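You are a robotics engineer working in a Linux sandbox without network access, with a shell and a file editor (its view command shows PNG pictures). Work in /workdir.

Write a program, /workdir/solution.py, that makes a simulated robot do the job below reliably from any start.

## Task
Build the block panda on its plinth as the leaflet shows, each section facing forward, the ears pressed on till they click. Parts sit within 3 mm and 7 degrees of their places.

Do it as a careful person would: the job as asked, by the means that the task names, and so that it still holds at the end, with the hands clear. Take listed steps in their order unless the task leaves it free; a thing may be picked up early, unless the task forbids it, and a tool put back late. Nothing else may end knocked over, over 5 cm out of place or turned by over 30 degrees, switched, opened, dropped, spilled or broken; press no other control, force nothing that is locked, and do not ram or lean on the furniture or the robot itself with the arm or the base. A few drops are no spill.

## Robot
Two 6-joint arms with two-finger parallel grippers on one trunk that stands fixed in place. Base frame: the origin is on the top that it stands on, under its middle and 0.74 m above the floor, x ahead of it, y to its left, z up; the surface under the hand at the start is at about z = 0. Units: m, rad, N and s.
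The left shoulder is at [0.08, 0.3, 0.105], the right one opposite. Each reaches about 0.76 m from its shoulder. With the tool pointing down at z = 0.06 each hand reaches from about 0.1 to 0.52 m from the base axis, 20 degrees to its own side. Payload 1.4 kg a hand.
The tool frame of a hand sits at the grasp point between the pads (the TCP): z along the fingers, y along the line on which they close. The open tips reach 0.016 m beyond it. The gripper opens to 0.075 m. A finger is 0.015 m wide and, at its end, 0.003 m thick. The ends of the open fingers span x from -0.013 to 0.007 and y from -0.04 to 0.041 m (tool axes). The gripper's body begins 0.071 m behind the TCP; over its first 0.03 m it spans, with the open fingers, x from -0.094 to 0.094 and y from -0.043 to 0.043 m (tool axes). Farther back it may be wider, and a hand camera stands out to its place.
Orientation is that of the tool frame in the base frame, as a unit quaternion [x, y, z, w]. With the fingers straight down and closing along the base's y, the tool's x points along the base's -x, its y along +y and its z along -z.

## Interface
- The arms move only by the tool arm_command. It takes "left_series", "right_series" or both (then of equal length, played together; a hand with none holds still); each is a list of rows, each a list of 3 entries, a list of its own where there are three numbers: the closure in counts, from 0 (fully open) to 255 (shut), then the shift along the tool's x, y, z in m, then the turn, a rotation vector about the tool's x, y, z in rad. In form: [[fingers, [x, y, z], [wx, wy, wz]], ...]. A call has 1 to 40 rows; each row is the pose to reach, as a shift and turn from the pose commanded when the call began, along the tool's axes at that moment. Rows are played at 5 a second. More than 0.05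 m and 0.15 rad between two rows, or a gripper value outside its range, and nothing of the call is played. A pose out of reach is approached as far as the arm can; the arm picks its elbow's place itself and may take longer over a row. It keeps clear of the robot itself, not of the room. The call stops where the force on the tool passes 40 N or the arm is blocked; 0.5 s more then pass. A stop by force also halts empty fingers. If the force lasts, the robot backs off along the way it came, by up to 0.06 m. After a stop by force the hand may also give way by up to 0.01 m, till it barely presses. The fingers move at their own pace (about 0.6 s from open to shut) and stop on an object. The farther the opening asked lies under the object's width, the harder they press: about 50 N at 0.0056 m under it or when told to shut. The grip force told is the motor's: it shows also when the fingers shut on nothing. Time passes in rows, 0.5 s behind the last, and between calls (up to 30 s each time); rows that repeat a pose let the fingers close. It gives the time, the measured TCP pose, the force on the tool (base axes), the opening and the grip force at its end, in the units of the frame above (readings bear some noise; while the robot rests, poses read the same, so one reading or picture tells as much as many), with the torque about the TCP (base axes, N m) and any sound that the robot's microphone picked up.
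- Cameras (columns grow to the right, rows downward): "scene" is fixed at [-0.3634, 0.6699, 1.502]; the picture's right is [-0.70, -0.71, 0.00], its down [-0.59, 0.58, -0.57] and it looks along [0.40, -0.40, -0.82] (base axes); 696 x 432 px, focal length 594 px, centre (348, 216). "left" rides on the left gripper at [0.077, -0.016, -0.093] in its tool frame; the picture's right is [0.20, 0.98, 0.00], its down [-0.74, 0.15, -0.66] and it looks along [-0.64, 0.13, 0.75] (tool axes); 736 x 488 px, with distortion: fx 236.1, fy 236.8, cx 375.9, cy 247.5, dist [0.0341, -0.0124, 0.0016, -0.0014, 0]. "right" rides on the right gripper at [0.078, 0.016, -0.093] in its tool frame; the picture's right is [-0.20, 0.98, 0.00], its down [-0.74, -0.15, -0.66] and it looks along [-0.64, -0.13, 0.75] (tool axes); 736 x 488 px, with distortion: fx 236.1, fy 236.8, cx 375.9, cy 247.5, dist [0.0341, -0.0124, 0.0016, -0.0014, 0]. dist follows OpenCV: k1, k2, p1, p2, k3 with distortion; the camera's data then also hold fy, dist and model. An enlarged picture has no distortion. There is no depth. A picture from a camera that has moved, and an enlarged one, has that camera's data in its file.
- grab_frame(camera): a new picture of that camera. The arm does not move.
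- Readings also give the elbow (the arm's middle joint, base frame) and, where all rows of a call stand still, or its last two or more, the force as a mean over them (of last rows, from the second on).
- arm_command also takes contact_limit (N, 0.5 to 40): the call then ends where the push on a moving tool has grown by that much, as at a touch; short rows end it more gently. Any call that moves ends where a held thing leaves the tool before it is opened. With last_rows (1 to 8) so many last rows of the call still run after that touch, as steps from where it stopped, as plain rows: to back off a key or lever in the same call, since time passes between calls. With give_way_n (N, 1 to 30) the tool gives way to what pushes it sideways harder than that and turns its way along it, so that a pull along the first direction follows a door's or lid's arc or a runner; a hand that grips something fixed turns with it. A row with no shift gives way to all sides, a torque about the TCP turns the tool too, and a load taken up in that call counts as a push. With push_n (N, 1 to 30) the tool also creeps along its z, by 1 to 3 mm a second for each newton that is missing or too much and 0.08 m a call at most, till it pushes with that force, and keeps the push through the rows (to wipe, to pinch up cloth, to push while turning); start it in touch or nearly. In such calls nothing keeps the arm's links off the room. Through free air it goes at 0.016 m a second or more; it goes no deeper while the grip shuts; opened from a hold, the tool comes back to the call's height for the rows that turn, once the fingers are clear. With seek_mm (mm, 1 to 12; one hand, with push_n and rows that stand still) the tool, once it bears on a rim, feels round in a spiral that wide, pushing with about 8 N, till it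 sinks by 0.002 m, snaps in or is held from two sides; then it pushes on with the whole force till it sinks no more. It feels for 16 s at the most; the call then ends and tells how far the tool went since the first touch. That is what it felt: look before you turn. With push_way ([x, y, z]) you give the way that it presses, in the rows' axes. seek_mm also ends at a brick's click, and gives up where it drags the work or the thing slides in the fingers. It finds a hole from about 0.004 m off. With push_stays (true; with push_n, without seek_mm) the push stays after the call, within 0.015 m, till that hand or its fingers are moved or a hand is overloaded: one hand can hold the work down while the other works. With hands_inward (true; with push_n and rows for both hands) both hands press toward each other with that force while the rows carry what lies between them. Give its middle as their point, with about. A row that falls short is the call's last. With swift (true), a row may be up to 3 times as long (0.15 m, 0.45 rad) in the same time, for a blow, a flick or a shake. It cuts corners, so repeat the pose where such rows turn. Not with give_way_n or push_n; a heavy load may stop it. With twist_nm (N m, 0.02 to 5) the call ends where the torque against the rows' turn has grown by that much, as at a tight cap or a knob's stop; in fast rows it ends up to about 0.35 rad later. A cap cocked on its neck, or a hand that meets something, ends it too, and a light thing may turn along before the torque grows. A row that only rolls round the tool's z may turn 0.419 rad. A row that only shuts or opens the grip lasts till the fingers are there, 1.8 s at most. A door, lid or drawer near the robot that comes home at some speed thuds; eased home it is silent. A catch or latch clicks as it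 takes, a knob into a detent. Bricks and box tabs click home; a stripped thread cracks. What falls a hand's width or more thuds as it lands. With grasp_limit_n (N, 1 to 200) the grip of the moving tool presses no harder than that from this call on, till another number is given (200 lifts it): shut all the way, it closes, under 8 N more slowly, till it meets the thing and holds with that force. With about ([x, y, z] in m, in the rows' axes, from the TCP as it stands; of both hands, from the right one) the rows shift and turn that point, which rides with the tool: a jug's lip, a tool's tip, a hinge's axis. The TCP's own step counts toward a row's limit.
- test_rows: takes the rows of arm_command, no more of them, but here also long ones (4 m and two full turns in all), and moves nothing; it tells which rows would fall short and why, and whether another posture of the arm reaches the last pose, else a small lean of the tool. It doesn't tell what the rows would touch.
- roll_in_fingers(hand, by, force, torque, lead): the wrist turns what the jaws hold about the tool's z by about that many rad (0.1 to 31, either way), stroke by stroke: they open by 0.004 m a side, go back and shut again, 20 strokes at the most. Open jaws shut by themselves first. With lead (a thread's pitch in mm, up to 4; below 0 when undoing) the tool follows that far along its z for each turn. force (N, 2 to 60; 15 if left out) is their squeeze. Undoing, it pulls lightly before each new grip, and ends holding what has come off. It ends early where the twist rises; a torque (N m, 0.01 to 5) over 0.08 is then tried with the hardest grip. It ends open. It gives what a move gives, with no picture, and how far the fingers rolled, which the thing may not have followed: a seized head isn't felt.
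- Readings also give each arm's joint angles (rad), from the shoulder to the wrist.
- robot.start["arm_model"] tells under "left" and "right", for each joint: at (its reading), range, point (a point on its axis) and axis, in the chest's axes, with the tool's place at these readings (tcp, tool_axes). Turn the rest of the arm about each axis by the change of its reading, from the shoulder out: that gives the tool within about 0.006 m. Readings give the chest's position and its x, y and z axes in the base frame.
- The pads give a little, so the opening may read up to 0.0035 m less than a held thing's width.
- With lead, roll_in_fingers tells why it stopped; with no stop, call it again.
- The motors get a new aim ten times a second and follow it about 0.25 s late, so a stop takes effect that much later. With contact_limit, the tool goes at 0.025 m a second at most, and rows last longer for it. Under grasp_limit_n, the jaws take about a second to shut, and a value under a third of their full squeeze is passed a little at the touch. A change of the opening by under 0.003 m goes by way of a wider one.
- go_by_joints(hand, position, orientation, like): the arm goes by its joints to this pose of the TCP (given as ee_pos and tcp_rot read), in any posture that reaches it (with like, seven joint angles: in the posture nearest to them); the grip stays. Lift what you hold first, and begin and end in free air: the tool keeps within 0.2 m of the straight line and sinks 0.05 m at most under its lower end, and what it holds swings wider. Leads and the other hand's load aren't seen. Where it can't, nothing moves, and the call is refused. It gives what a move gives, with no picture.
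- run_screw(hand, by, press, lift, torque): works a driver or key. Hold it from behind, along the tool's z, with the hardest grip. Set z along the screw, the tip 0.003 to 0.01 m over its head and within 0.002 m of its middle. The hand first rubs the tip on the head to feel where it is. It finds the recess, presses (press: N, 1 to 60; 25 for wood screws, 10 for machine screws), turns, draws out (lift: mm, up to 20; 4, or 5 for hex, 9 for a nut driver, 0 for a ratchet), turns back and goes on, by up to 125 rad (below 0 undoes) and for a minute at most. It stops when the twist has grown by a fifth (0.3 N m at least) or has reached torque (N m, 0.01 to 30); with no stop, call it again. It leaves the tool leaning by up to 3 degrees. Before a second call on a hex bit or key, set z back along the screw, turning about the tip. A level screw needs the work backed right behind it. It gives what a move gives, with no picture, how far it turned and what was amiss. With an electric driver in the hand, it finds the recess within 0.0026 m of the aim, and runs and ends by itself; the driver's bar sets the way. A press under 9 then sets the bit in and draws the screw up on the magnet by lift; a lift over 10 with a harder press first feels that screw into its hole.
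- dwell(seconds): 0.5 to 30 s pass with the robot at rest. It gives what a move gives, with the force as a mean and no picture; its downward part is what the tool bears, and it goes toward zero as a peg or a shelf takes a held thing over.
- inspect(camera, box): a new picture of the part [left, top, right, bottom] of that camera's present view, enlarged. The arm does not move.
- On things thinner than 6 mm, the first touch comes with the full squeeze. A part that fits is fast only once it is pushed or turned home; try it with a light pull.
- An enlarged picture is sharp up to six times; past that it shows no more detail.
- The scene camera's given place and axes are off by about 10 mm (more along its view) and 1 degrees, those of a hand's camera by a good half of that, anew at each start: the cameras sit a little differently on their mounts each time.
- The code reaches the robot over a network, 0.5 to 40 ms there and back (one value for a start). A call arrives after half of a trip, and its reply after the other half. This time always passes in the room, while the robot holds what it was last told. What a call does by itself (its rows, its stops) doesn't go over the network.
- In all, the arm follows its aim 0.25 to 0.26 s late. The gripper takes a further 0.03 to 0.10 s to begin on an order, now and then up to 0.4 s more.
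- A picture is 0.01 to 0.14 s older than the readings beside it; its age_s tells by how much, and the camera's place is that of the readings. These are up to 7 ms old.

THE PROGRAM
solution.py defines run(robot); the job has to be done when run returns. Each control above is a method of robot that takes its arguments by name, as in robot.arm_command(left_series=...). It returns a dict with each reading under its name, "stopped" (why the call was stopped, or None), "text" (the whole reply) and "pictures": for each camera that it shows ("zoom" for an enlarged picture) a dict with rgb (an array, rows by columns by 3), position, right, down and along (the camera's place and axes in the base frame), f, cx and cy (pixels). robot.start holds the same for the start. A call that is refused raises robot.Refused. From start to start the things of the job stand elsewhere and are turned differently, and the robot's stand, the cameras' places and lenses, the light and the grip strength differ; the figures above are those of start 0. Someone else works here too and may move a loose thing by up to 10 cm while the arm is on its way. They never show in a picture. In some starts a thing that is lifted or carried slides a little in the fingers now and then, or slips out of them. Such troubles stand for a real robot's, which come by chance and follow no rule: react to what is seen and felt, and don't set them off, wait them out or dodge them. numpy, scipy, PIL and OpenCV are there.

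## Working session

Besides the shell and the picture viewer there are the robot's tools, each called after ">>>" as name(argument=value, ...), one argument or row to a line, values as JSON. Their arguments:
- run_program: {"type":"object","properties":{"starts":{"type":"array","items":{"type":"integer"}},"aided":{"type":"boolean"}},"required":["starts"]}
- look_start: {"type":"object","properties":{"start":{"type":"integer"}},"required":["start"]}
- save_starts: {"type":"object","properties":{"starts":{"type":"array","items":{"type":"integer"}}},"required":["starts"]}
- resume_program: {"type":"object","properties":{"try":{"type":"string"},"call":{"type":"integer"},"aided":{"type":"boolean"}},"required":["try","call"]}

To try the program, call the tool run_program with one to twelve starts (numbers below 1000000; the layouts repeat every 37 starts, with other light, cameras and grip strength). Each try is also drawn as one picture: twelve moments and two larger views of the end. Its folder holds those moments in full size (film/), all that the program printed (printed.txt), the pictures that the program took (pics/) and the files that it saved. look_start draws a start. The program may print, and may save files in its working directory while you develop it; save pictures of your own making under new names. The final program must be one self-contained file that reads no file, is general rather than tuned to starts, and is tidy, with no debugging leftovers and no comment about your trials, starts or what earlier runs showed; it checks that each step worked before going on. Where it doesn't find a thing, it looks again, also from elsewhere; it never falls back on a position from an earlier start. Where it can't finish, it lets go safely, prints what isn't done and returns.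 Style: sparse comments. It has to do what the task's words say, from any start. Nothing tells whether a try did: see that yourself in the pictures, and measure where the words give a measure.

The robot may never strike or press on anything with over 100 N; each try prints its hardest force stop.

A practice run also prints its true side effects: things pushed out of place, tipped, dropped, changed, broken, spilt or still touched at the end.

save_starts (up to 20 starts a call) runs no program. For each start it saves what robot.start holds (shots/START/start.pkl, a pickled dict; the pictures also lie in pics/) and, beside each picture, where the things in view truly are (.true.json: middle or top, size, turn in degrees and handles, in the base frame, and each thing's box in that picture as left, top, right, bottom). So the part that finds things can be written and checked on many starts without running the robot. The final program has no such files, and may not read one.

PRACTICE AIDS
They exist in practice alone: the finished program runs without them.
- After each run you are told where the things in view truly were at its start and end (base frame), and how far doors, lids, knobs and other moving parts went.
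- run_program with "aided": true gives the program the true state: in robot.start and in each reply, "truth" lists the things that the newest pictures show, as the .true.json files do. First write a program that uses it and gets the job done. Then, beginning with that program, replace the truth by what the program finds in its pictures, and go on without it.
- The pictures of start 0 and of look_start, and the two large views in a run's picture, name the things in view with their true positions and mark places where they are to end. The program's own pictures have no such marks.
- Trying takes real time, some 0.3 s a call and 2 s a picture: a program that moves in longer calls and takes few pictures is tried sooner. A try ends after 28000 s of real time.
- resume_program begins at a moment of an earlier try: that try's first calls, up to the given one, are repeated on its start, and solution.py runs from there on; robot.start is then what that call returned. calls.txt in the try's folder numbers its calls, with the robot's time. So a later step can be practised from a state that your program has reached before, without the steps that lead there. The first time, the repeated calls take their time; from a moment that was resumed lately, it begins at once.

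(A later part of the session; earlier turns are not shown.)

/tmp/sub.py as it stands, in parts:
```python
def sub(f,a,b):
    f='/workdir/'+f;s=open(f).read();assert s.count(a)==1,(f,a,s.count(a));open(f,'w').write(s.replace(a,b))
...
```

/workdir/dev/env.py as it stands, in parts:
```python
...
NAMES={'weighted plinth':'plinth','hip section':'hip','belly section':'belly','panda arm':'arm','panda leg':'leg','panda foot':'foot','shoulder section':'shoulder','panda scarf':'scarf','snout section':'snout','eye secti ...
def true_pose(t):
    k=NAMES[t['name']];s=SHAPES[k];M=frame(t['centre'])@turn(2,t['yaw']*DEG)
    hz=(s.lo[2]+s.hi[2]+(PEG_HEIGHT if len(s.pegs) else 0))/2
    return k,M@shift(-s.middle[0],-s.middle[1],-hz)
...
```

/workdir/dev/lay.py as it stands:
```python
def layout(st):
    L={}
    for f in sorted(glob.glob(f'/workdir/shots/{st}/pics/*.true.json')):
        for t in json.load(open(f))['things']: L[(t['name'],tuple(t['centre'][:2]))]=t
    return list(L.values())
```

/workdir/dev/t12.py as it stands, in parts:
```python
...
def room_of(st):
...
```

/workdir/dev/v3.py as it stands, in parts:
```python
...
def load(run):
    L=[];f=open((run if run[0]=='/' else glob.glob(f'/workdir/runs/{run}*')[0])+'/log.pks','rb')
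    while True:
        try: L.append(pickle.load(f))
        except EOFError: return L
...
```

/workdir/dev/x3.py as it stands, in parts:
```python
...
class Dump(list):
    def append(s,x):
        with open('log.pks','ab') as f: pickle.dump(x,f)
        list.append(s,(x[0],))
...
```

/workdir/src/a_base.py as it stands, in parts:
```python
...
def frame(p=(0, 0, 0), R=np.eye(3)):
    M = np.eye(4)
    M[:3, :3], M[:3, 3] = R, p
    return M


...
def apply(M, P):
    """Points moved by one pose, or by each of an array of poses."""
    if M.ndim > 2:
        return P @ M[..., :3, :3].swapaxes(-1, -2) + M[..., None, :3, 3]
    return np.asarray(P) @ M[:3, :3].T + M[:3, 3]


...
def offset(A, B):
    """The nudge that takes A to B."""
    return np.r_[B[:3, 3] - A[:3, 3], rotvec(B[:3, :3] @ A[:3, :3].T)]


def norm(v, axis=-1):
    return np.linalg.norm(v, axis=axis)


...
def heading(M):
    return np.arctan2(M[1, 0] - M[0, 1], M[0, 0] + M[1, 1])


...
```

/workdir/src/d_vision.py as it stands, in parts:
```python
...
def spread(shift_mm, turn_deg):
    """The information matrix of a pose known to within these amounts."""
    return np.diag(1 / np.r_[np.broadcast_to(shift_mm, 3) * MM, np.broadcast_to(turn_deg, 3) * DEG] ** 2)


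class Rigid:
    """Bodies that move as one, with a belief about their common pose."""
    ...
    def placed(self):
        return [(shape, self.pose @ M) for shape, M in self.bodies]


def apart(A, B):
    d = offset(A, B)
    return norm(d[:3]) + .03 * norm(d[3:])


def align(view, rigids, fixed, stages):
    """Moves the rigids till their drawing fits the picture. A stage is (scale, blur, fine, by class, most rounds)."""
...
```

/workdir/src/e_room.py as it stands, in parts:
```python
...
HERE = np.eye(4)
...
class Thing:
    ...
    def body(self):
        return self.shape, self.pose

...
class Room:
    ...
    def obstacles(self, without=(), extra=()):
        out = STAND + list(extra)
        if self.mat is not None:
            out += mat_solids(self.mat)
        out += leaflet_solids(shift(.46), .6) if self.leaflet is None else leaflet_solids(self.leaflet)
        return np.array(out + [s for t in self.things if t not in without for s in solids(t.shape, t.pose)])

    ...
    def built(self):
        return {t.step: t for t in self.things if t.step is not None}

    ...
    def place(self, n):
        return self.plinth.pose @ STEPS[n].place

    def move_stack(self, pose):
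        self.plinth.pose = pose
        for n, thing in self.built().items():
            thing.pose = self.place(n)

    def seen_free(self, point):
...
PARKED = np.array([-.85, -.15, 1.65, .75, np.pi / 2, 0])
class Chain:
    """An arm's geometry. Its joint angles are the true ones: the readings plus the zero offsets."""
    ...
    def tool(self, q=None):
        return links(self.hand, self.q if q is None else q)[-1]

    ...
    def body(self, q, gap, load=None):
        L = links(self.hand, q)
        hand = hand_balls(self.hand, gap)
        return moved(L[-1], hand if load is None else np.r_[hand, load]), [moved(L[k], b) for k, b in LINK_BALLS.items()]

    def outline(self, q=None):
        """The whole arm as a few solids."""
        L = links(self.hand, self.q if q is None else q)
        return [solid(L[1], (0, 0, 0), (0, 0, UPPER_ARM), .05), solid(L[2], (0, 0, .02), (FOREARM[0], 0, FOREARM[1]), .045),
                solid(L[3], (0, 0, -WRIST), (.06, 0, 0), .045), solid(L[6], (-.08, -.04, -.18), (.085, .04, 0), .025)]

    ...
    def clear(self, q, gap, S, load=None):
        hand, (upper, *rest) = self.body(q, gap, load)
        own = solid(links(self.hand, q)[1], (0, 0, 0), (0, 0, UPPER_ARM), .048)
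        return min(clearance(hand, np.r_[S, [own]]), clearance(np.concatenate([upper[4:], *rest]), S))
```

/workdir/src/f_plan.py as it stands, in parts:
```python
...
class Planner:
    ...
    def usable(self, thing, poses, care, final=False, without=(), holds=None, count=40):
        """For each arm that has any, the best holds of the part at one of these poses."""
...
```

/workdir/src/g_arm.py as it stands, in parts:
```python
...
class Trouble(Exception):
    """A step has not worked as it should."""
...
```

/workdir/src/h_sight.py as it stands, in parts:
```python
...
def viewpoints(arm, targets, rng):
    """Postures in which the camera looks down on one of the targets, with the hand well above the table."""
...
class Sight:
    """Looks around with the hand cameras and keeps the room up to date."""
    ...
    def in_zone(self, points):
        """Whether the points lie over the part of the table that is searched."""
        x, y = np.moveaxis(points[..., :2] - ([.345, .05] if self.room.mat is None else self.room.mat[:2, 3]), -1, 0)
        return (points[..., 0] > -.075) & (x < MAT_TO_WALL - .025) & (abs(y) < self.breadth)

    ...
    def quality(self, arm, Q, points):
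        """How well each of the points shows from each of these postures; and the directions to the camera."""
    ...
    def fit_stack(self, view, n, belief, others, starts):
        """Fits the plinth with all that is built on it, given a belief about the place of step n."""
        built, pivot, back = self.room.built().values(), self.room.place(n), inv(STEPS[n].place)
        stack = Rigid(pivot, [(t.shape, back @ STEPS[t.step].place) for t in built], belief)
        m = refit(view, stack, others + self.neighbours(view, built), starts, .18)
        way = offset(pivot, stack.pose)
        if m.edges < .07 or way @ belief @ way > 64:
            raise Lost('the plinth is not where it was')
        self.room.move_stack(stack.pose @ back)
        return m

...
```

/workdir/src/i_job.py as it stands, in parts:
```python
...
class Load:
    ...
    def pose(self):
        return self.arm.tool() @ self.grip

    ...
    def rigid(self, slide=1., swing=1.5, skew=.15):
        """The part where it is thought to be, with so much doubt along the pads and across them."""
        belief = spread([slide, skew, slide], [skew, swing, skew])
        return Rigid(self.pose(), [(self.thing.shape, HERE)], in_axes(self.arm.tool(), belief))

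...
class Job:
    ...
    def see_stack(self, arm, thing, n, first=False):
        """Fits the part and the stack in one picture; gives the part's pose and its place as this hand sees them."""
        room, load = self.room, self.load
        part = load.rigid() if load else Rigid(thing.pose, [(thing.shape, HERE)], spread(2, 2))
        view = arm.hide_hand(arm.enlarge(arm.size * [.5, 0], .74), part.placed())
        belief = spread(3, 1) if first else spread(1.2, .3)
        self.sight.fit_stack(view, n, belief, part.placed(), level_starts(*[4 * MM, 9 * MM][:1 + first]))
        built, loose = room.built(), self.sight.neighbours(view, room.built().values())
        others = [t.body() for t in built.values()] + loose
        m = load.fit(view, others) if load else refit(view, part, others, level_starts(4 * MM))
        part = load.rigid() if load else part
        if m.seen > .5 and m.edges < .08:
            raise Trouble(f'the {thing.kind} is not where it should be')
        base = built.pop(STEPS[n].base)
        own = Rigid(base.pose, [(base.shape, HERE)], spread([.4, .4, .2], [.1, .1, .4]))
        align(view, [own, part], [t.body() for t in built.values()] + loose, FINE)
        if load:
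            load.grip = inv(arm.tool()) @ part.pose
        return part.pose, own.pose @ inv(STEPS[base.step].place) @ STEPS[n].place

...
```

```bash
cd /workdir; cat src/f_plan.py; cat dev/env.py dev/x3.py
```

```text
# ---------------------------------------------------------------- planning

PAD = np.array([-1, 0, 9]) * MM
HOVER = 24 * MM
HEADROOM = .12
HOLD = np.dtype([('pose', float, (4, 4)), ('width', float), ('cost', float)])
Plan = collections.namedtuple('Plan', 'thing arm hold care goal final cost')
# The play between an open finger and the part, the margin to other things, how far a part may lean
# as it is put on, and whether the pads may meet it askew.
Care = collections.namedtuple('Care', 'play margin lean askew')
CARES = [Care(4.5 * MM, 2.5 * MM, 1 * DEG, False), Care(3 * MM, 1.2 * MM, 4 * DEG, False),
         Care(3 * MM, 1.5 * MM, 4 * DEG, True), Care(2.2 * MM, 0, 8 * DEG, False), Care(2.2 * MM, -1 * MM, 8 * DEG, True)]


def holds_of(poses, widths):
    holds = np.zeros(len(poses), HOLD)
    holds['pose'], holds['width'] = poses, widths
    return holds


def spans(shape, G, points):
    """Where lines along the closing axis, through these points of the tool, enter and leave the part."""
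    way = G[:, None, :3, 1] + 1e-12
    start = apply(G, points)
    enter, leave = np.full(start.shape[:2], 1.), np.full(start.shape[:2], -1.)
    for lo, hi in shape.boxes:
        a, b = (lo - start) / way, (hi - start) / way
        a, b = np.minimum(a, b).max(2), np.maximum(a, b).min(2)
        enter, leave = np.where(a < b, np.minimum(enter, a), enter), np.where(a < b, np.maximum(leave, b), leave)
    return enter, leave


@functools.lru_cache(None)
def grasps(shape):
    """Tool poses in the part's frame at which both pads meet it, and the width between the pads."""
    def stations(k):
        inner = shape.middle[k] + np.arange(-24, 25, 8) * MM
        ends = [e for d in (3.5 * MM, 6 * MM, 12 * MM) for e in (shape.lo[k] + d, shape.hi[k] - d)]
        every = np.unique(np.round(np.r_[inner, ends], 5))
        return every[abs(every - shape.middle[k]) < 25 * MM]

    G = np.array([frame(np.roll([0, *spot], k), np.roll(np.diag([sign, sign, 1]), k - 1, 0)) for k in range(3)
                  for spot in itertools.product(stations((k + 1) % 3), stations((k + 2) % 3)) for sign in (1, -1)])
    enter, leave = spans(shape, G, corners((-3 * MM,) * 3, (3 * MM,) * 3) * [1, 0, 1])
    lo, hi = enter.min(1), leave.max(1)
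    keep = (np.ptp(enter, axis=1) < 1e-6) & (np.ptp(leave, axis=1) < 1e-6) & (lo < hi) & (hi - lo < 60 * MM)
    G[:, :3, 3] += G[:, :3, 1] * ((lo + hi) / 2)[:, None]
    spins = np.array([turn(1, a) for a in np.arange(0, 360, 6) * DEG]) @ frame(-PAD)
    return holds_of((G[keep, None] @ spins).reshape(-1, 4, 4), np.repeat(np.round(hi - lo, 5)[keep], len(spins)))


def lowest_point(poses):
    """How high the open hand is over the ground at each of these poses."""
    B = hand_balls('left', .05)
    return (poses[:, 2, :3] @ B[:, :3].T + poses[:, 2, 3:] - B[:, 3]).min(1)


@functools.lru_cache(None)
def askew_grasps(shape, up):
    """Holds at which the pads meet the part, lying with that axis up, askew, and turn it as they shut."""
    rng, pose, G = np.random.default_rng(0), lying(shape, face_down(np.array([up] * 3))), grasps(shape)['pose']
    G = rng.choice(G[(lowest_point(pose @ G) > 2 * MM) & (abs(up @ G[:, :3, 1].T) < .5)], 20000)
    way, angle = rng.uniform(0, 2 * np.pi, len(G)), rng.uniform(6, 32, len(G)) * DEG
    skew = np.tile(frame(PAD), (len(G), 1, 1))
    skew[:, :3, :3] = Rotation.from_rotvec(np.c_[np.cos(way), 0 * way, np.sin(way)] * angle[:, None]).as_matrix()
    skew[:, :3, 3] += rng.uniform(-4, 4, (len(G), 3)) * MM
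    G = G @ skew @ frame(-PAD)
    enter, leave = spans(shape, G, np.array([[0, 0, 12], [-5, 0, 15], [5, 0, 15], [5, 0, 0], [-20, 0, 0]]) * MM)
    lo, hi = enter.min(1), leave.max(1)
    G[:, :3, 3] += G[:, :3, 1] * ((lo + hi) / 2)[:, None]
    holds = holds_of(G, np.ceil((hi - lo) / (2 * MM)) * 2 * MM)
    holds['cost'] = angle / (6 * DEG)
    return holds[(enter[:, 0] < lo + 7 * MM) & (leave[:, 0] > hi - 7 * MM) & (hi - lo < 66 * MM) & (lowest_point(pose @ G) > 0)]


def varied(holds, count):
    """The cheapest holds, with those of a direction that is already among them put further back."""
    holds = holds[np.argsort(holds['cost'])]
    used, rank = collections.Counter(), []
    for cost, key in zip(holds['cost'], map(tuple, np.round(holds['pose'][:, :3, 1:3] * 3).reshape(-1, 6))):
        rank.append(cost + .7 * used[key])
        used[key] += 1
    return holds[np.argsort(rank)[:count]]


def tilt_of(M):
    """How far the tool is tilted from straight down, counted positive with the camera on the low side."""
    return np.arctan2(-M[..., 2, 0], -M[..., 2, 2])


def rise_above(shape, pose, tool):
    """The lift that takes the finger tips well over the part."""
    return apply(pose, shape.corners)[:, 2].max() - tool[2, 3] + 30 * MM


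def rated(holds, shape, pose):
    """Holds near the part's middle, deep enough and with the camera looking past it, are the best."""
    holds = holds.copy()
    M = pose @ holds['pose']
    pad = apply(M, PAD[None])[:, 0]
    aside = pad - apply(pose, shape.middle)
    depth = apply(pose, corners(shape.lo, shape.hi))[:, 2].max() - pad[:, 2]
    holds['cost'] += norm(aside[:, :2]) / (12 * MM) + 3 * np.exp(-depth / (5 * MM)) + (tilt_of(M) / DEG - 18) ** 2 / 600
    return holds


def face_down(pose):
    """The way in which the part lies, squared up."""
    up = nearest_axis(HERE, pose[2, :3])
    return turn(0, np.pi) if up[2] < 0 else frame(R=rot(swing(up, UP)))


def quarter_turns(thing, care):
    """Ways to let go of a tipped part so that it ends on a better face, each with the holds that can turn it there."""
    shape, size, up = thing.shape, thing.shape.hi - thing.shape.lo, thing.pose[2, :3]
    faces = [UP] if up[2] > -.7 else [np.array(v, float) for v in ((1, 0, 0), (-1, 0, 0), (0, -1, 0))]
    holds, out = grasps(shape), []
    holds = holds[(abs(up @ holds['pose'][:, :3, 1].T) < .3) & (up @ holds['pose'][:, :3, 2].T < -.3)]
    for share, face in itertools.product((.3, .6), faces):
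        back = unit(up - face * (up @ face))
        lean = min(share * np.arctan2(abs(size @ back), abs(size @ face)), 28 * DEG)
        way = frame(R=rot(swing(face * np.cos(lean) + back * np.sin(lean), UP)))
        fit = holds[abs(face @ holds['pose'][:, :3, 1].T) < .3]
        for pose in (lying(shape, frame(R=thing.pose[:3, :3])), lying(shape, way)):
            fit = fit[lowest_point(pose @ fit['pose']) > care.margin + 2 * MM]
        out += [(way, fit)] * (len(fit) > 0)
    return out


class Planner:
    def __init__(self, room, arms):
        self.room, self.arms = room, arms
        self.rng, self.failures = np.random.default_rng(0), []

    def sift(self, arm, thing, pose, holds, care, final=False, without=()):
        """Those holds with which the arm can have the part at that pose, with the cost of it added."""
        M = pose @ holds['pose']
        k = (abs(M[:, 2, 1]) < .6) & (M[:, 2, 2] < -.3)
        holds, M = holds[k], M[k]
        low, high = (joints_for(arm.hand, shift(z=z) @ M) for z in (6 * MM, HOVER))
        reserve = arm.reserve(low)
        low[:, 3] = high[:, 3] = np.minimum(low[:, 3], 1)
        slack = np.minimum(arm.slack(low), arm.slack(high))
        k = (slack > 3 * DEG) & (-.7 * reserve <= care.lean * final)
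        holds, M = holds[k], M[k]
        holds['cost'] += 2 * np.exp(-reserve[k] / (6 * DEG)) + 6 * np.exp(-slack[k] / (6 * DEG))
        for failed in (pose for who, pose in self.failures if who is arm):
            holds['cost'] += 5 * np.exp(-(norm(M[:, :3, 3] - failed[:3, 3]) / .025) ** 2 - 4 * ((M - failed) ** 2).sum((1, 2)))
        S = arm.surroundings(self.room, (thing, *without))
        free = np.zeros(len(M))
        for width in np.unique(holds['width']):
            B = hand_balls(arm.hand, width + 2 * care.play)
            same = np.flatnonzero(holds['width'] == width)
            for sample in (B[::-9], B):
                if len(same):
                    free[same] = clearance(moved(M[same], sample), S, 8 * MM)
                    same = same[free[same] > care.margin]
        holds['cost'] += 6 * np.exp(-free / (2.5 * MM))
        holds, M = holds[free > care.margin], M[free > care.margin]
        if len(M):
            holds['cost'] += 4 * np.exp(-clearance(moved(M, hand_balls(arm.hand, .06)[::5]), np.array(STAND[1:]), .06) / .015)
        if final and len(M):
            eyes, middle = apply(M, CAMERA_BALLS[:1, :3] * [1, SIDE[arm.hand], 1]), apply(pose, thing.shape.middle)
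            lines = middle + (eyes - middle) * np.linspace(.1, .8, 12)[:, None]
            holds['cost'] += 5 * (clearance(np.pad(lines, ((0, 0), (0, 0), (0, 1))), S) < 0)
            if thing.shape.radius > .04 and pose[2, 3] > .09 and care.lean < 8 * DEG:
                # Seen from straight above, a wide part hides the one that it goes on.
                holds = holds[norm((eyes - middle)[:, 0, :2]) > (.42 + care.lean) * norm((eyes - middle)[:, 0])]
        return holds

    def passes(self, arm, thing, pose, hold, care, without=()):
        """Whether the open hand can go straight down to that hold, and up from it."""
        S, own = arm.surroundings(self.room, (thing, *without)), np.array(solids(thing.shape, pose))
        tool, gap = pose @ hold['pose'], hold['width'] + 2 * care.play
        for z in spaced(0, rise_above(thing.shape, pose, tool), 12 * MM):
            q, lean = arm.solve(shift(z=z) @ tool)
            if q is None or lean > care.lean + z * 4 or arm.clear(q, gap, S) < care.margin - .3 * MM:
                return False
            if clearance(arm.body(q, gap)[0], own) < care.play / 2 - 1 * MM:
                return False
        return arm.may_reach(arm.solve(tool)[0])

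    def usable(self, thing, poses, care, final=False, without=(), holds=None, count=40):
        """For each arm that has any, the best holds of the part at one of these poses."""
        if holds is None:
            up = tuple(nearest_axis(HERE, thing.pose[2, :3]))
            holds = askew_grasps(thing.shape, up) if care.askew and not final else grasps(thing.shape)
        found = collections.defaultdict(list)
        for arm, pose in itertools.product(self.arms, poses):
            ranked = varied(rated(self.sift(arm, thing, pose, holds, care, final, without), thing.shape, pose), 80)
            found[arm] += itertools.islice((h for h in ranked if self.passes(arm, thing, pose, h, care, without)), count)
        return {arm: np.array(holds) for arm, holds in found.items() if holds}

    def direct(self, thing, goals, care):
        """The best way to one of the goals with a single grasp."""
        plans = []
        for arm in self.arms if not care.askew else ():
            takes = self.sift(arm, thing, thing.pose, grasps(thing.shape), care)
            for goal in goals:
                holds = varied(rated(self.sift(arm, thing, goal, takes, care, True), thing.shape, goal), 100)
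                plans += [Plan(thing, arm, h, care, goal, True, h['cost']) for h in holds]
        return next((p for p in sorted(plans, key=lambda p: p.cost)
                     if all(self.passes(p.arm, thing, M, p.hold, care) for M in (thing.pose, p.goal))), None)

    def resting_places(self, thing, way, avoid):
        """Poses of the part, turned that way, in free spots of the table: the roomy and near ones first."""
        shape = thing.shape
        spots = [(x, y, self.room.level((x, y, 0))) for x in spaced(.08, .48, .02) for y in spaced(-.5, .6, .02)]
        turns = np.array([turn(2, a) @ lying(shape, way) for a in np.arange(0, 360, 30) * DEG])
        poses = (np.reshape([frame(p) for p in spots if self.room.seen_free(p)], (-1, 1, 4, 4)) @ turns).reshape(-1, 4, 4)
        if not len(poses):
            return poses, np.zeros(0)
        B = moved(poses, balls(skin(shape.lo, shape.hi, .024), 0))
        B[..., 2] = 12 * MM
        S = self.room.obstacles([thing], [*avoid, *widened(STAND[1:], .035)])
        free = clearance(B, S[S[:, 11] + abs(S[:, 6:9] * S[:, 12:15]).sum(1) + S[:, 15] > 11 * MM], .04)
        cost = 2 * np.exp(-(free - .01) / .012) + norm(poses[:, :3, 3] - thing.middle()) / .25 + self.rng.random(len(free))
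        order = np.argsort(cost)
        order = order[free[order] > .012]
        return poses[order], cost[order]

    def set_aside(self, thing, care, takes, leaves=None, way=HERE, avoid=()):
        """A move by one of the takes to a free spot at which one of the leaves, if they are given, can be had."""
        needs = [takes] if leaves is None else [leaves, takes]
        if not all(needs):
            return None
        poses, costs = self.resting_places(thing, way, avoid)
        for sets in needs:
            reach = np.any([arm.slack(joints_for(arm.hand, poses @ G)) > 10 * DEG
                            for arm, holds in sets.items() for G in varied(holds, 12)['pose']], 0)
            poses, costs = poses[reach], costs[reach]

        def best_at(pose, sets):
            ranked = sorted(((h['cost'], arm, h) for arm, holds in sets.items()
                             for h in self.sift(arm, thing, pose, holds, care)), key=lambda r: r[0])
            return next((r for r in ranked[:8] if self.passes(r[1], thing, pose, r[2], care)), None)

        plans = []
        for pose, cost in zip(poses[:400], costs):
            best = list(itertools.takewhile(bool, (best_at(pose, sets) for sets in needs)))
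            if len(best) == len(needs):
                plans.append(Plan(thing, *best[-1][1:], care, pose, False, cost + sum(b[0] for b in best)))
            if len(plans) == 10:
                break
        return min(plans, key=lambda p: p.cost, default=None)

    def by_table(self, thing, goals, care):
        """A move to a free spot from which one of the goals can then be reached."""
        takes = self.usable(thing, [thing.pose], care)
        return takes and self.set_aside(thing, care, takes, self.usable(thing, goals, care, True))

    def righting(self, thing, care):
        """A move that turns a tipped part by a quarter toward upright, or else takes it to where that can be done."""
        turns = quarter_turns(thing, care)
        for way, holds in turns:
            plan = self.set_aside(thing, care, self.usable(thing, [thing.pose], care, holds=holds), way=way)
            if plan:
                return plan
        takes = turns and self.usable(thing, [thing.pose], care)
        return takes and self.set_aside(thing, care, takes, dict.fromkeys(self.arms, varied(turns[-1][1], 40)), face_down(thing.pose))

    def clearing(self, thing, care, depth=2):
        """A move that takes away a neighbour which is in the way of every grasp."""
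        def free(without):
            return self.usable(thing, [thing.pose], care, without=without, count=1)

        near = sorted((t for t in self.room.loose() if t is not thing), key=lambda t: norm(t.middle() - thing.middle()))[:4]
        if free([]) or not free(near):
            return None
        avoid = [solid(frame(thing.middle()), (0, 0, -.1), (0, 0, .1), .14)]
        for group in filter(free, [*itertools.combinations(near, 1), *itertools.combinations(near, 2), near]):
            for other in group:
                plan = self.set_aside(other, care, self.usable(other, [other.pose], care), None, face_down(other.pose), avoid)
                plan = plan or depth > 1 and self.clearing(other, care, depth - 1)
                if plan:
                    return plan
        return None

    def next_move(self, parts, goals):
        """The next move toward having one of these parts at one of the goals."""
        for care in CARES:
            for way in (lambda t: self.direct(t, goals, care),
                        lambda t: self.by_table(t, goals, care) if t.upright() else self.righting(t, care),
                        lambda t: self.clearing(t, care)):
                plans = list(filter(None, map(way, parts)))
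                if plans:
                    return min(plans, key=lambda p: p.cost)
        return None

    def route(self, arm, goal, gap, load=None, without=()):
        """Joint angles to pass through, on straight lines, on the way to the goal."""
        S = self.room.obstacles(without, arm.other.outline())
        ends = [arm.q, goal]
        tight = [arm.clear(q, gap, S, load) for q in ends]
        places = [arm.tool(q)[:3, 3] for q in ends]

        def passable(a, b, margin):
            points = spaced(a, b, 2.5 * DEG)
            for q in points[np.argsort(np.arange(len(points)) * .618 % 1)]:
                p = arm.tool(q)[:3, 3]
                need = min([margin] + [c - 1.5 * MM + norm(p - e) * margin * 6 for c, e in zip(tight, places)])
                height = min([HEADROOM] + [e[2] + (norm((p - e)[:2]) - .02) * margin * 150 for e in places])
                if p[2] < height or arm.clear(q, gap, S, load) < need:
                    return False
            return True

        nodes = list(ends)
        for q, z in itertools.product(ends, (.025, .05, .09, .14, .2)):
            M = arm.tool(q)
            inward = unit([.06, .3 * SIDE[arm.hand], 0] - M[:3, 3] * [1, 1, 0])
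            nodes += [arm.solve(frame(inward * z * k + [0, 0, z]) @ M)[0] for k in (0, .6)]
        nodes = [q for q in nodes if q is not None]
        for more, margin in ((0, .016), (30, .014), (0, .008), (60, .003)):
            known = {}
            for _ in range(more):
                q = ends[0] + self.rng.random() * (ends[1] - ends[0]) + self.rng.normal(size=6) * .35
                q[1:3] = self.rng.uniform([-.9, 1.5], [.3, 2.1])
                if arm.slack(q) > 0 and arm.clear(q, gap, S, load) > .02:
                    nodes.append(q)
            Q = np.array(nodes)
            length = norm((Q[:, None] - Q) * [1, 1.5, 1.5, .7, .5, .3]) + .15
            for _ in range(400):
                for (i, j), ok in known.items():
                    if not ok:
                        length[i, j] = length[j, i] = 0
                before = dijkstra(length, indices=0, return_predecessors=True)[1]
                if before[1] < 0:
                    break
                path = [1]
                while path[0]:
                    path.insert(0, before[path[0]])
                for edge in map(tuple, map(sorted, zip(path, path[1:]))):
                    if edge not in known:
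                        known[edge] = passable(*Q[list(edge)], margin)
                    if not known[edge]:
                        break
                else:
                    return Q[path[1:]]
        return None
import glob,sys,pickle,os,time,json
os.environ["OPENBLAS_NUM_THREADS"]="1"
for _f in sorted(glob.glob('/workdir/src/*.py')): exec(compile(open(_f).read(),_f,'exec'),globals())
np.set_printoptions(precision=4,suppress=True,linewidth=170)
NAMES={'weighted plinth':'plinth','hip section':'hip','belly section':'belly','panda arm':'arm','panda leg':'leg','panda foot':'foot','shoulder section':'shoulder','panda scarf':'scarf','snout section':'snout','eye section':'eyes','head top':'head','panda ear':'ear'}
def true_pose(t):
    k=NAMES[t['name']];s=SHAPES[k];M=frame(t['centre'])@turn(2,t['yaw']*DEG)
    hz=(s.lo[2]+s.hi[2]+(PEG_HEIGHT if len(s.pegs) else 0))/2
    return k,M@shift(-s.middle[0],-s.middle[1],-hz)
def pic_view(c):
    K=np.array([[c['f'],0,c['cx']],[0,c.get('fy',c['f']),c['cy']],[0,0,1]]);rgb=c['rgb']
    if 'dist' in c: rgb=cv2.undistort(rgb,K,np.array(c['dist']))
    return View(rgb,K,frame(c['position'],Rotation.from_matrix(np.c_[c['right'],c['down'],c['along']]).as_matrix()))
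def overlay(view,bodies,fine=True,gam=.7,col=(255,0,255),mode='body'):
    d=Drawing(view,bodies,fine);g=d.group[d.face]
    if mode=='body': g=(d.body[d.face]+1)*64+d.colour[g]*2+(d.kind[g]==0)*(g>0)
    g=g.astype(np.uint16);e=cv2.dilate(g,np.ones((2,2)))!=cv2.erode(g,np.ones((2,2)))
    o=((view.rgb/255.)**gam*255).astype(np.uint8);o[e]=o[e]*.35+np.array(col)*.65;return o
def sheet(ims,n=4,path='/workdir/m.png',size=None):
    if size: ims=[cv2.resize(i,size,interpolation=cv2.INTER_AREA) for i in ims]
    ims=ims+[ims[0]*0]*(-len(ims)%n)
    cv2.imwrite(path,np.vstack([np.hstack(ims[i:i+n]) for i in range(0,len(ims),n)])[...,::-1])
def label(im,s,y=18):
    im=np.ascontiguousarray(im);cv2.putText(im,s,(4,y),0,.55,(0,0,0),3);cv2.putText(im,s,(4,y),0,.55,(255,255,0),1);return im
def fmt(d): return np.r_[d[:3]/MM,d[3:]/DEG].round(2)
_run=run
exec(open('/workdir/dev/x2.py').read().split("def ru"+"n(")[0])
class Dump(list):
    def append(s,x):
        with open('log.pks','ab') as f: pickle.dump(x,f)
        list.append(s,(x[0],))
LOG=Dump()
def pack(v): return (cv2.imencode('.jpg',np.clip(v.rgb,0,255).astype(np.uint8),[1,98,cv2.IMWRITE_JPEG_SAMPLING_FACTOR,cv2.IMWRITE_JPEG_SAMPLING_FACTOR_444])[1],v.K,v.pose.copy(),cv2.imencode('.png',np.uint8(v.valid>.5))[1])
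class Counted:
    def __init__(s,r): s.r=r;s.n=0;s.start=r.start;s.Refused=r.Refused
    def __getattr__(s,k):
        def f(**a): s.n+=1;return getattr(s.r,k)(**a)
        return f
def on_play(r,dt,arm,path,**o):
    R=arm.reply;say('  play',arm.hand[0],len(path),{k:np.round(v,1).tolist() for k,v in o.items()} or '','err',fmt(offset(arm.tool(path[-1]),arm.tool())).round(1),'F',np.round(R[arm.hand+'_ft_force']),'gap %.1f'%(arm.gap/MM),'STOP '+r[:70] if r else '',{k:v for k,v in R.items() if k not in KEYS and 'so far' not in k and 'allow' not in k and 'mean f' not in k and 'stopped' not in k} or '')
wrap(Arm,'play',on_play)
wrap(Job,'see_stack',lambda r,dt,job,arm,thing,n,first=False: say(' see %.1fs'%dt,thing.kind,fmt(offset(HERE,inv(r[1])@r[0])).round(1),'own',fmt(offset(job.room.place(n),r[1]))[[0,1,2,5]].round(1)))
_refit=refit
def refit(view,rigid,others,starts,*a):
    p=rigid.pose;t=time.time();r=_refit(view,rigid,others,starts,*a)
    LOG.append(('refit',pack(view),[(kind_of(s),M) for s,M in rigid.placed()+others],len(rigid.bodies),p,rigid.pose,rigid.belief));say('  refit %d %.1fs'%(len(LOG)-1,time.time()-t),kind_of(rigid.bodies[0][0]),np.round(r[:3],2),fmt(offset(p,rigid.pose)).round(1))
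    return r
wrap(Planner,'next_move',lambda p,dt,*a: say('PLAN %.1fs'%dt,p and (p.thing.kind,p.arm.hand,p.final,CARES.index(p.care),round(p.hold['width']/MM),'tilt',round(tilt_of(p.thing.pose@p.hold['pose'])/DEG),round(tilt_of(p.goal@p.hold['pose'])/DEG))))
wrap(Job,'take',lambda r,dt,job,p: say(' grip',fmt(offset(inv(p.hold['pose']),job.load.grip))))
wrap(Sight,'admit',lambda r,dt,s,arm,g,lead: say('ADMIT',g.kind,r.middle().round(3),round(min(lead,1e6)),'' if r.upright() else 'TIPPED'))
NT=[]
Trouble.__init__=lambda s,m: (Exception.__init__(s,m),say('TROUBLE',m),NT.append(m))[0]
def save(job):
    r=job.room;st=dict(call=ROBOT.n,things=[(t.kind,t.pose,t.step,t.lead,t.looks) for t in r.things],room=(r.mat,r.leaflet,r.floor),arms=[(a.offsets,a.mount,a.gains,a.counts,a.K,a.size) for a in job.arms],wanted=job.sight.wanted)
    pickle.dump(st,open('state%d.pkl'%ROBOT.n,'wb'));say('STATE call',ROBOT.n,'built',len(r.built()),'t',round(job.arms[0].reply['time']),round(job.arms[1].reply['time']))
def restore(S):
    st=pickle.load(open(RESUME,'rb'));r=S.room
    for k,p,s,l,n in st['things']:
        t=Thing(k,p);t.step,t.lead,t.looks=s,l,n;r.things.append(t)
        if k=='plinth': r.plinth=t
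    r.mat,r.leaflet,r.floor=st['room'];S.wanted=st['wanted'];S.learning=False;ROBOT.n=st['call']
    for a,x in zip(S.arms,st['arms']): a.offsets,a.mount,a.gains,a.counts,a.K,a.size=x;a.take_in(a.reply)
_adv=Job.advance
def advance(job,n):
    save(job)
    if n>LAST or len(NT)>30: raise KeyError('last')
    return _adv(job,n)
Job.advance=advance
if RESUME: Sight.survey=restore
else: wrap(Sight,'survey',lambda r,dt,S: (compare(S.room),print('survey views',sum(l[0]=='frame' for l in LOG),'real %.0f'%dt)))
def run(robot):
    global KEYS,ROBOT
    open('detail.txt','w');open('log.pks','w');t0=time.time();KEYS=set(robot.start)|{'stopped'};ROBOT=Counted(robot)
    if RESUME:
        d=pickle.load(open('/workdir/shots/0/start.pkl','rb'));ROBOT.start=dict(robot.start,pictures=d['pictures'])
    try: _run(ROBOT)
    except Exception: traceback.print_exc(limit=-4,file=sys.stdout)
    print('real %.0f'%(time.time()-t0),'calls',ROBOT.n)
    T='truth' in robot.start and robot.grab_frame(camera='scene').get('truth')
    if T: pickle.dump(T,open('end.pkl','wb'));print(judge(T))
def judge(T):
    T=[true_pose(t) for t in T if t['name'] in NAMES];P=next(M for k,M in T if k=='plinth');got={0:P};out=[]
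    for n,s in enumerate(STEPS[1:],1):
        C=[M@W for k,M in T if k==s.kind for W in [HERE]+[HALF_TURN]*(k in SYMMETRIC)]
        if not C or s.base not in got: out.append(s.kind+' ?');continue
        M=got[n]=min(C,key=lambda M:apart(P@s.place,M));a=offset(P@s.place,M);b=offset(got[s.base]@inv(STEPS[s.base].place)@s.place,M)
        out.append('%s %.1f/%.0f (%.1f/%.0f)'%(s.kind[:3],norm(a[:3])/MM,abs(a[5])/DEG,norm(b[:3])/MM,abs(b[5])/DEG))
    return ' '.join(out)
wrap(Arm,'may_reach',lambda r,dt,arm,q: dt>.05 and say('  reach',arm.hand[0],r))
_rec=Job.recover
def recover(job,t):
    if not isinstance(t,Trouble): NT.append(t);traceback.print_exception(t,limit=-3,file=sys.stdout)
    if len(NT)>30: raise KeyError('last')
    return _rec(job,t)
Job.recover=recover
```

```bash
cd /workdir; cat > dev/t20.py <<'EOF'
exec(open('/workdir/dev/env.py').read())
import sys
for f in sorted(glob.glob('/workdir/runs/*/end.pkl')):
    if len(sys.argv)>1 and not any(a in f for a in sys.argv[1:]): continue
    T=[true_pose(t) for t in pickle.load(open(f,'rb')) if t['name'] in NAMES];P=next(M for k,M in T if k=='plinth');out=[]
    for n in (1,2,9,10,11,12,13,14,15):
        s=STEPS[n];C=[M@W for k,M in T if k==s.kind for W in [HERE]+[HALF_TURN]*(k in SYMMETRIC)]
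        if not C: continue
        M=min(C,key=lambda M:apart(P@s.place,M));d=offset(HERE,inv(P@s.place)@M)
        if norm(d[:3])<.02: out.append('%s %.1f,%.1f,%.0f'%(s.kind[:2],d[0]/MM,d[1]/MM,d[5]/DEG))
    print(f.split('/')[3],round(heading(P)/DEG),' | '.join(out))
EOF
python dev/t20.py | head -20; python - <<'EOF'
import pickle
d=pickle.load(open('/workdir/shots/0/start.pkl','rb'));print([k for k in d])
EOF
tail -3 runs/021_start3/calls.txt | cut -c1-200; grep -n "STATE" runs/021_start3/detail.txt | tail -12; cat dev/x2.py | head -30
```

```text
021_start10 -90 hi 1.0,0.0,0 | be 0.9,-0.0,1 | sh 1.0,0.0,1 | sc -0.1,-0.0,1 | sn 1.0,0.0,0 | ey 1.0,0.0,0 | he 2.0,0.0,0 | ea 2.0,0.0,-0 | ea 2.0,0.0,-0
021_start14 -90 hi 0.0,0.0,-0 | be 0.0,-1.0,0 | sh 1.0,-1.0,-0 | sc 1.0,-1.0,0 | sn 1.0,-2.0,0 | ey 1.0,-2.0,0 | he 2.0,-2.0,0 | ea 2.0,-2.0,1 | ea 2.0,-2.0,-1
021_start15 165 hi 0.6,0.4,0 | be 0.7,0.3,0 | sh 1.3,1.6,0 | sc 0.3,1.2,1 | sn 0.2,2.1,0 | ey -0.8,1.9,1 | he -0.8,1.9,1 | ea -0.9,1.8,1 | ea -1.1,3.3,0
021_start17 86 hi 0.5,0.1,-0 | be 0.8,0.1,0 | sh 0.5,0.1,0 | sc 0.8,0.1,0 | sn 1.0,1.1,0 | ey 0.7,1.1,0 | he 0.7,1.1,0 | ea 0.3,1.9,-0 | ea 0.5,1.4,-0
021_start3 -4 hi 0.5,0.1,1 | be 0.7,0.1,1 | sh 1.5,0.2,2 | sc 1.5,1.2,2 | sn 1.8,1.2,2 | ey 2.7,1.3,2 | he 2.7,1.3,3 | ea 2.4,0.0,2 | ea 2.4,2.5,2
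021_start6 -98 hi -0.1,0.3,-0 | be 0.6,-0.6,0 | sh 0.1,-0.6,0 | sc -0.4,-0.7,0 | sn 0.2,-0.7,0 | ey 1.6,-0.5,0 | he 1.6,-0.5,0 | ea 1.8,-0.9,1 | ea 1.5,-1.0,-2
['stopped', 'text', 'time', 'left_ee_pos', 'left_tcp_rot', 'left_ft_force', 'left_ft_torque', 'left_finger_gap', 'left_finger_force', 'left_joint angles', 'left_elbow', 'right_ee_pos', 'right_tcp_rot', 'right_ft_force', 'right_ft_torque', 'right_finger_gap', 'right_finger_force', 'right_joint angles', 'right_elbow', 'chest position', 'chest axes', 'pictures', 'arm_model']
528 819.6 s arm_command
529 823.0 s arm_command
530 823.0 s grab_frame
381:STATE call 244 built 6 t 420 337
417:STATE call 265 built 7 t 454 337
446:STATE call 282 built 8 t 484 337
478:STATE call 309 built 8 t 513 337
508:STATE call 327 built 9 t 544 337
538:STATE call 345 built 10 t 580 337
569:STATE call 364 built 11 t 612 337
608:STATE call 385 built 12 t 664 337
639:STATE call 403 built 13 t 696 337
671:STATE call 420 built 14 t 743 337
695:STATE call 436 built 15 t 770 337
776:STATE call 513 built 15 t 794 337
exec(open('/workdir/dev/lay.py').read())
import re,traceback
LOG=[]
def start_no(): return int(re.search(r'start(\d+)',os.getcwd()).group(1))
def wrap(cls,name,after):
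    f=getattr(cls,name) if cls else globals()[name]
    def g(*a,**k):
        t=time.time();r=f(*a,**k);after(r,time.time()-t,*a,**k);return r
    if cls: setattr(cls,name,g)
    else: globals()[name]=g
def pack(v): return (np.clip(v.rgb,0,255).astype(np.uint8),v.K,v.pose.copy(),v.valid>.5)
def kind_of(s): return next((k for k in SHAPES if SHAPES[k] is s),None)
def on_guess(r,dt,view,*a): 
    LOG.append(('guess',pack(view),a[:5],[(kind_of(s),M) for s,M in a[5]],a[6],[(g.score,g.kind,g.rigid.pose,tuple(g.match)) for g in r]))
    say(' guess %d %.1fs'%(len(LOG)-1,dt),'tipped'*(len(a[3])>1),a[0][:2].round(2),[(g.kind,round(g.score),np.round(g.match[:3],2).tolist()) for g in r[:2]])
def say(*a):
    with open('detail.txt','a') as f: print(*a,file=f)
wrap(None,'guesses',on_guess)
wrap(Sight,'overview',lambda r,dt,s,arm: LOG.append(('frame',pack(r),arm.hand,arm.reading,[(t.kind,t.pose) for t in s.room.things])))
wrap(Sight,'forget',lambda r,dt,s,t: say('FORGET',t.kind,t.middle()))
wrap(Sight,'second_look',lambda r,dt,s,t: say('second look',t.kind,round(t.lead)))
wrap(Arm,'find_mount',lambda r,dt,arm,views: LOG.append(('mount',[pack(v) for v in views],arm.mount,arm.gap)))
wrap(Sight,'travel',lambda r,dt,s,arm,q,*a,**k: say('travel %.1fs'%dt,arm.hand,arm.tool()[:3,3].round(2),fmt(offset(arm.tool(q),arm.tool())).round(1)))
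def compare(room):
    T=[true_pose(t) for t in layout(start_no()%37) if t['name'] in NAMES];out=[];E=[]
    for t in room.things:
        k,M=min(T,key=lambda a:norm(apply(a[1],SHAPES[a[0]].middle)-t.middle()));d=min([offset(M@W,t.pose) for W in [HERE]+[HALF_TURN]*(k in SYMMETRIC)],key=lambda d:norm(d[3:]))
        if k!=t.kind or norm(d[:3])>.02 or norm(d[3:])>6*DEG: out.append((t.kind,k,t.middle().round(2).tolist(),fmt(d).round().tolist()))
        else: E.append(fmt(d))
    print('n',len(room.things),'max err',abs(np.array(E)).max(0).round(1),'bad',out)
```

```bash
cd /workdir; cat dev/t12.py dev/f1.py dev/sub.py; wc dev/fake.py dev/lay.py; cat dev/v3.py
```

```text
exec(open('/workdir/dev/env.py').read());exec(open('/workdir/dev/lay.py').read())
def room_of(st):
    L=layout(st);room=Room();room.floor[:]=1
    room.things=[Thing(*true_pose(t)) for t in L if t['name'] in NAMES]
    best=None
    for x in (.345,.295):
        for y in np.arange(-.145,.31,.05):
            room.mat=shift(x,y);e=sum(abs(apply(t.pose,t.shape.corners)[:,2].min()-room.level(t.middle()))>.004 for t in room.things)+abs(y-room.things[0].pose[1,3])*3+abs(x+.02-room.things[0].pose[0,3])*3
            if best is None or e<best[0]: best=(e,x,y)
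    room.plinth=room.things[0];room.plinth.step=0;room.mat=shift(*best[1:]);room.leaflet=shift(best[1]+.19,best[2])
    if st in (2,9): room.leaflet=shift(.535,{2:-.025,9:-.07}[st])
    for t in room.things: t.pose[2,3]+=(room.level(t.middle()) if t.step is None else .009)-apply(t.pose,t.shape.corners)[:,2].min()
    return room
Chain.may_reach=lambda s,q: s.clear(q,.06,np.array(STAND[1:]))>0
if __name__=='__main__':
  rng=np.random.default_rng(int(sys.argv[1]))
  for st in map(int,sys.argv[2:] or range(20)):
    room=room_of(st);arms=[Chain(h) for h in HANDS];P=Planner(room,arms);pl=room.things[0];out=[];t0=time.time()
    for a,b in zip(arms,arms[::-1]): a.other=b;a.offsets=rng.normal(size=6)*2*DEG*(sys.argv[1]!='0')
    for n,s in enumerate(STEPS[1:],1):
        goal=pl.pose@s.place;res='';c=[t for t in room.things if t.kind==s.kind and t.step is None]
        if not c: room.things.append(Thing(s.kind,goal));room.things[-1].step=n;out.append('none');continue
        for _ in range(5):
            m=p=P.next_move(c,[goal]+[goal@HALF_TURN]*(s.kind in SYMMETRIC))
            if not m: t=c[0];res+='FAIL'+str(t.middle().round(2));break
            t=p.thing;final=p.final;a=p.arm;res+='*'*CARES.index(p.care)+('' if t in c else '('+t.kind+')')+a.hand[0]
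            tool=t.pose@p.hold['pose'];q=a.solve(shift(z=rise_above(t.shape,t.pose,tool))@tool)[0]
            r=P.route(a,q,p.hold['width']+2*p.care.play);res+='!' if r is None else str(len(r))
            a.q=a.solve(shift(z=.02)@tool)[0]
            q=a.solve(frame(apply(frame(R=goal[:3,:3]),s.aside)*final+[0,0,HOVER])@p.goal@p.hold['pose'])[0]
            r=None if q is None else P.route(a,q,p.hold['width'],moved(inv(p.hold['pose']),part_balls(t.shape)),[t]);res+='!' if r is None else str(len(r))
            t.pose=p.goal;tool=t.pose@p.hold['pose'];a.q=a.solve(shift(z=rise_above(t.shape,t.pose,tool))@tool)[0]
            r=P.route(a,PARKED,p.hold['width']+2*p.care.play);res+='!' if r is None else '';a.q=PARKED
            if final: break
        t.pose=goal;t.step=n;out.append(res)
    print('%2d'%st,' '.join(out),round(time.time()-t0,1),flush=True)
exec(open('/workdir/solution.py').read());exec(open('/workdir/dev/fake.py').read())
st=int(sys.argv[1]);os.makedirs(f'/tmp/f_start{st}',exist_ok=True);os.chdir(f'/tmp/f_start{st}');R=Fake(st,int(sys.argv[2]) if sys.argv[2:] else 0);t0=time.time();run(R)
print([(R.off[h]/DEG).round(1) for h in HANDS],R.t,R.calls,time.time()-t0)
def sub(f,a,b):
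    f='/workdir/'+f;s=open(f).read();assert s.count(a)==1,(f,a,s.count(a));open(f,'w').write(s.replace(a,b))
def between(f,a,b,new):
    f='/workdir/'+f;s=open(f).read();i=s.index(a);j=s.index(b,i+1) if b else len(s);open(f,'w').write(s[:i]+new+s[j:])
  63  222 5221 dev/fake.py
   5   14  213 dev/lay.py
  68  236 5434 total
exec(open('/workdir/dev/env.py').read())
def unpack(p): return View(cv2.imdecode(p[0],1).astype(np.float32),p[1],p[2],cv2.imdecode(p[3],0).astype(np.float32))
def load(run):
    L=[];f=open((run if run[0]=='/' else glob.glob(f'/workdir/runs/{run}*')[0])+'/log.pks','rb')
    while True:
        try: L.append(pickle.load(f))
        except EOFError: return L
if sys.argv[0].endswith('v3.py'):
  L=load(sys.argv[1]);ims=[];sz=int(sys.argv[2])
  for n in [int(a) for a in sys.argv[3:]]:
    l=L[abs(n)];v=unpack(l[1]);v.rgb*=(.6+.4*v.valid[...,None]);k=sz/v.size[0];v=v.scaled(k) 
    B=[(SHAPES[k],M) for k,M in l[2]] if l[0]=='refit' else [(SHAPES[g[1]],g[2]) for g in l[5][:1]] if l[0]=='guess' else [(SHAPES[k],M) for k,M in l[4]]
    o=overlay(v,B if n>=0 and B else [(SHAPES['ear'],shift(z=-9))],False)
    ims.append(label(cv2.resize(o,(sz,sz*o.shape[0]//o.shape[1])),f'{n}'))
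  h=max(len(i) for i in ims);sheet([np.pad(i,((0,h-len(i)),(0,0),(0,0))) for i in ims],min(len(ims),max(1,1500//sz)))
```

```bash
cd /workdir; python - <<'EOF'
exec(open('/workdir/dev/sub.py').read())
sub('src/i_job.py',"""        part = load.rigid() if load else part
        if m.seen > .5 and m.edges < .08:
            raise Trouble(f'the {thing.kind} is not where it should be')
        base = built.pop(STEPS[n].base)
        own = Rigid(base.pose, [(base.shape, HERE)], spread([.4, .4, .2], [.1, .1, .4]))
        align(view, [own, part], [t.body() for t in built.values()] + loose, FINE)
        if load:
            load.grip = inv(arm.tool()) @ part.pose
        return part.pose,""","""        part = load.rigid() if load else part
        if m.seen > .5 and m.edges < .08:
            raise Trouble(f'the {thing.kind} is not where it should be')
        base = built.pop(STEPS[n].base)
        own = Rigid(base.pose, [(base.shape, HERE)], spread([.4, .4, .2], [.1, .1, .4]))
        align(view, [own], [t.body() for t in built.values()] + loose + part.placed(), FINE)
        return part.pose,""")
sub('src/e_room.py',"""        self.plinth.pose = pose
        for n, thing in self.built().items():
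            thing.pose = self.place(n)
""","""        motion = pose @ inv(self.plinth.pose)
        for thing in self.built().values():
            thing.pose = pose if thing is self.plinth else motion @ thing.pose
""")
sub('src/h_sight.py',"""        built, pivot, back = self.room.built().values(), self.room.place(n), inv(STEPS[n].place)
        stack = Rigid(pivot, [(t.shape, back @ STEPS[t.step].place) for t in built], belief)
""","""        built, pivot = self.room.built().values(), self.room.place(n)
        stack = Rigid(pivot, [(t.shape, inv(pivot) @ t.pose) for t in built], belief)
""")
sub('src/h_sight.py',"self.room.move_stack(stack.pose @ back)","self.room.move_stack(stack.pose @ inv(STEPS[n].place))")
EOF
cat > dev/t21.py <<'EOF'
src=open('/workdir/dev/t12.py').read().split("if __name__")[0];exec(src)
rng=np.random.default_rng(0)
for st in map(int,sys.argv[1:] or range(20)):
    room=room_of(st);pl=room.plinth;room.things=[pl]
    for n,s in enumerate(STEPS[1:],1): t=Thing(s.kind,room.place(n));t.step=n;room.things.append(t)
    arms=[Chain(h) for h in HANDS]
    for a,b in zip(arms,arms[::-1]):
        a.other=b;s=SIDE[a.hand];a.mount=frame([.077,-.016*s,-.093],Rotation.from_matrix(np.c_[[.2*s,.98,0],[-.74,.15*s,-.66],[-.64,.13*s,.75]]).as_matrix())
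    P=Planner(room,arms);S=Sight(room,arms,P)
    pts=apply(pl.pose,np.array([[0,.036,.06],[0,.036,.17],[0,.036,0]]))
    out=[]
    for a in arms:
        Q=viewpoints(a,pts[:1],rng);q,back=S.quality(a,Q,pts);ok=q.min(1)>.05
        ok&=np.array([k and S.in_zone(a.tool(x)[:3,3]) and a.clear(x,WIDEST,np.r_[room.obstacles(),a.other.outline(PARKED)])>.025 for k,x in zip(ok,Q)])
        az=np.arctan2(*(back[ok,0]@pl.pose[:3,:3])[:,1::-1].T)/DEG;el=np.arcsin(back[ok,0,2])/DEG
        out.append((len(Q),ok.sum(),np.percentile(az,[0,25,75,100]).round().tolist() if ok.any() else 0,np.percentile(el,[0,50]).round().tolist() if ok.any() else 0))
    head=room.built()[13]
    print(st,pl.pose[:2,3].round(2),round(heading(pl.pose)/DEG),out,[len(P.usable(head,[head.pose],c,True,count=1)) for c in CARES[:2]])
EOF
python dev/t21.py 2>&1| sed 's/np.int64//g' | head -24
```

```text
0 [0.35 0.02] 14 [(300, (13), [18.0, 116.0, 152.0, 173.0], [51.0, 65.0]), (300, (10), [-165.0, -150.0, -120.0, -48.0], [50.0, 64.0])] [2, 2]
1 [ 0.4  -0.13] 9 [(300, (20), [-178.0, 119.0, 145.0, 172.0], [49.0, 59.0]), (300, (12), [-176.0, -166.0, -137.0, 98.0], [48.0, 63.0])] [2, 2]
2 [ 0.38 -0.02] -88 [(300, (16), [-178.0, -137.0, -124.0, -73.0], [49.0, 60.0]), (300, (13), [-100.0, -72.0, -46.0, -34.0], [51.0, 57.0])] [2, 2]
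3 [0.4 0.2] -3 [(300, (14), [-176.0, -147.0, 157.0, 174.0], [54.0, 70.0]), (92, (1), [-110.0, -110.0, -110.0, -110.0], [46.0, 46.0])] [1, 1]
4 [ 0.36 -0.04] -90 [(300, (14), [-175.0, -134.0, -115.0, -98.0], [48.0, 59.0]), (300, (8), [-81.0, -70.0, -45.0, -17.0], [49.0, 53.0])] [2, 2]
5 [ 0.36 -0.1 ] -90 [(300, (7), [-153.0, -134.0, -110.0, -100.0], [50.0, 56.0]), (300, (16), [-93.0, -74.0, -42.0, 70.0], [53.0, 62.0])] [2, 2]
6 [0.4  0.01] -98 [(300, (18), [-131.0, -116.0, -95.0, -87.0], [48.0, 59.0]), (300, (16), [-81.0, -62.0, -25.0, 3.0], [49.0, 59.0])] [2, 2]
7 [0.32 0.23] 87 [(210, (4), [-81.0, -25.0, 62.0, 77.0], [73.0, 76.0]), (219, (6), [-175.0, 139.0, 149.0, 160.0], [46.0, 62.0])] [2, 2]
8 [ 0.36 -0.04] -90 [(300, (16), [-160.0, -137.0, -122.0, 167.0], [49.0, 65.0]), (300, (10), [-98.0, -59.0, -29.0, -26.0], [50.0, 57.0])] [2, 2]
9 [ 0.38 -0.02] -89 [(300, (11), [-160.0, -137.0, -106.0, -79.0], [51.0, 59.0]), (300, (8), [-106.0, -91.0, -49.0, -21.0], [51.0, 56.0])] [2, 2]
10 [0.36 0.2 ] -90 [(300, (7), [-108.0, -97.0, -63.0, 169.0], [53.0, 67.0]), (146, (4), [-61.0, -45.0, -32.0, -24.0], [51.0, 54.0])] [2, 2]
11 [0.36 0.06] -85 [(300, (16), [-180.0, -150.0, -115.0, 163.0], [50.0, 64.0]), (300, (8), [-68.0, -57.0, -37.0, -19.0], [48.0, 59.0])] [2, 2]
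12 [0.32 0.14] -90 [(300, (16), [-146.0, -126.0, 138.0, 162.0], [52.0, 70.0]), (300, (12), [-76.0, -56.0, -35.0, -17.0], [48.0, 58.0])] [2, 2]
13 [0.31 0.22] -1 [(300, (13), [-178.0, -6.0, 128.0, 168.0], [69.0, 80.0]), (149, (4), [-137.0, -134.0, -121.0, -102.0], [52.0, 55.0])] [1, 1]
14 [0.36 0.  ] -90 [(300, (9), [-163.0, -145.0, -122.0, -107.0], [50.0, 67.0]), (300, (12), [-78.0, -58.0, -34.0, 29.0], [54.0, 64.0])] [2, 2]
15 [ 0.39 -0.01] 165 [(300, (17), [-108.0, -59.0, -21.0, 4.0], [48.0, 59.0]), (300, (18), [-179.0, 30.0, 100.0, 153.0], [51.0, 74.0])] [2, 2]
16 [0.36 0.2 ] -90 [(300, (6), [-167.0, -127.0, -88.0, -74.0], [46.0, 65.0]), (166, (3), [-37.0, -34.0, -24.0, -17.0], [49.0, 50.0])] [2, 2]
17 [ 0.36 -0.03] 86 [(300, (14), [-43.0, 36.0, 59.0, 72.0], [47.0, 55.0]), (300, (8), [-149.0, 45.0, 148.0, 178.0], [54.0, 64.0])] [2, 2]
18 [0.36 0.1 ] -90 [(300, (12), [-152.0, -132.0, -99.0, 173.0], [52.0, 65.0]), (300, (16), [-93.0, -64.0, -39.0, -22.0], [48.0, 63.0])] [2, 2]
19 [ 0.36 -0.1 ] -90 [(300, (11), [-166.0, -148.0, -126.0, -119.0], [50.0, 56.0]), (300, (14), [-137.0, -75.0, -44.0, 28.0], [51.0, 65.0])] [2, 2]
```

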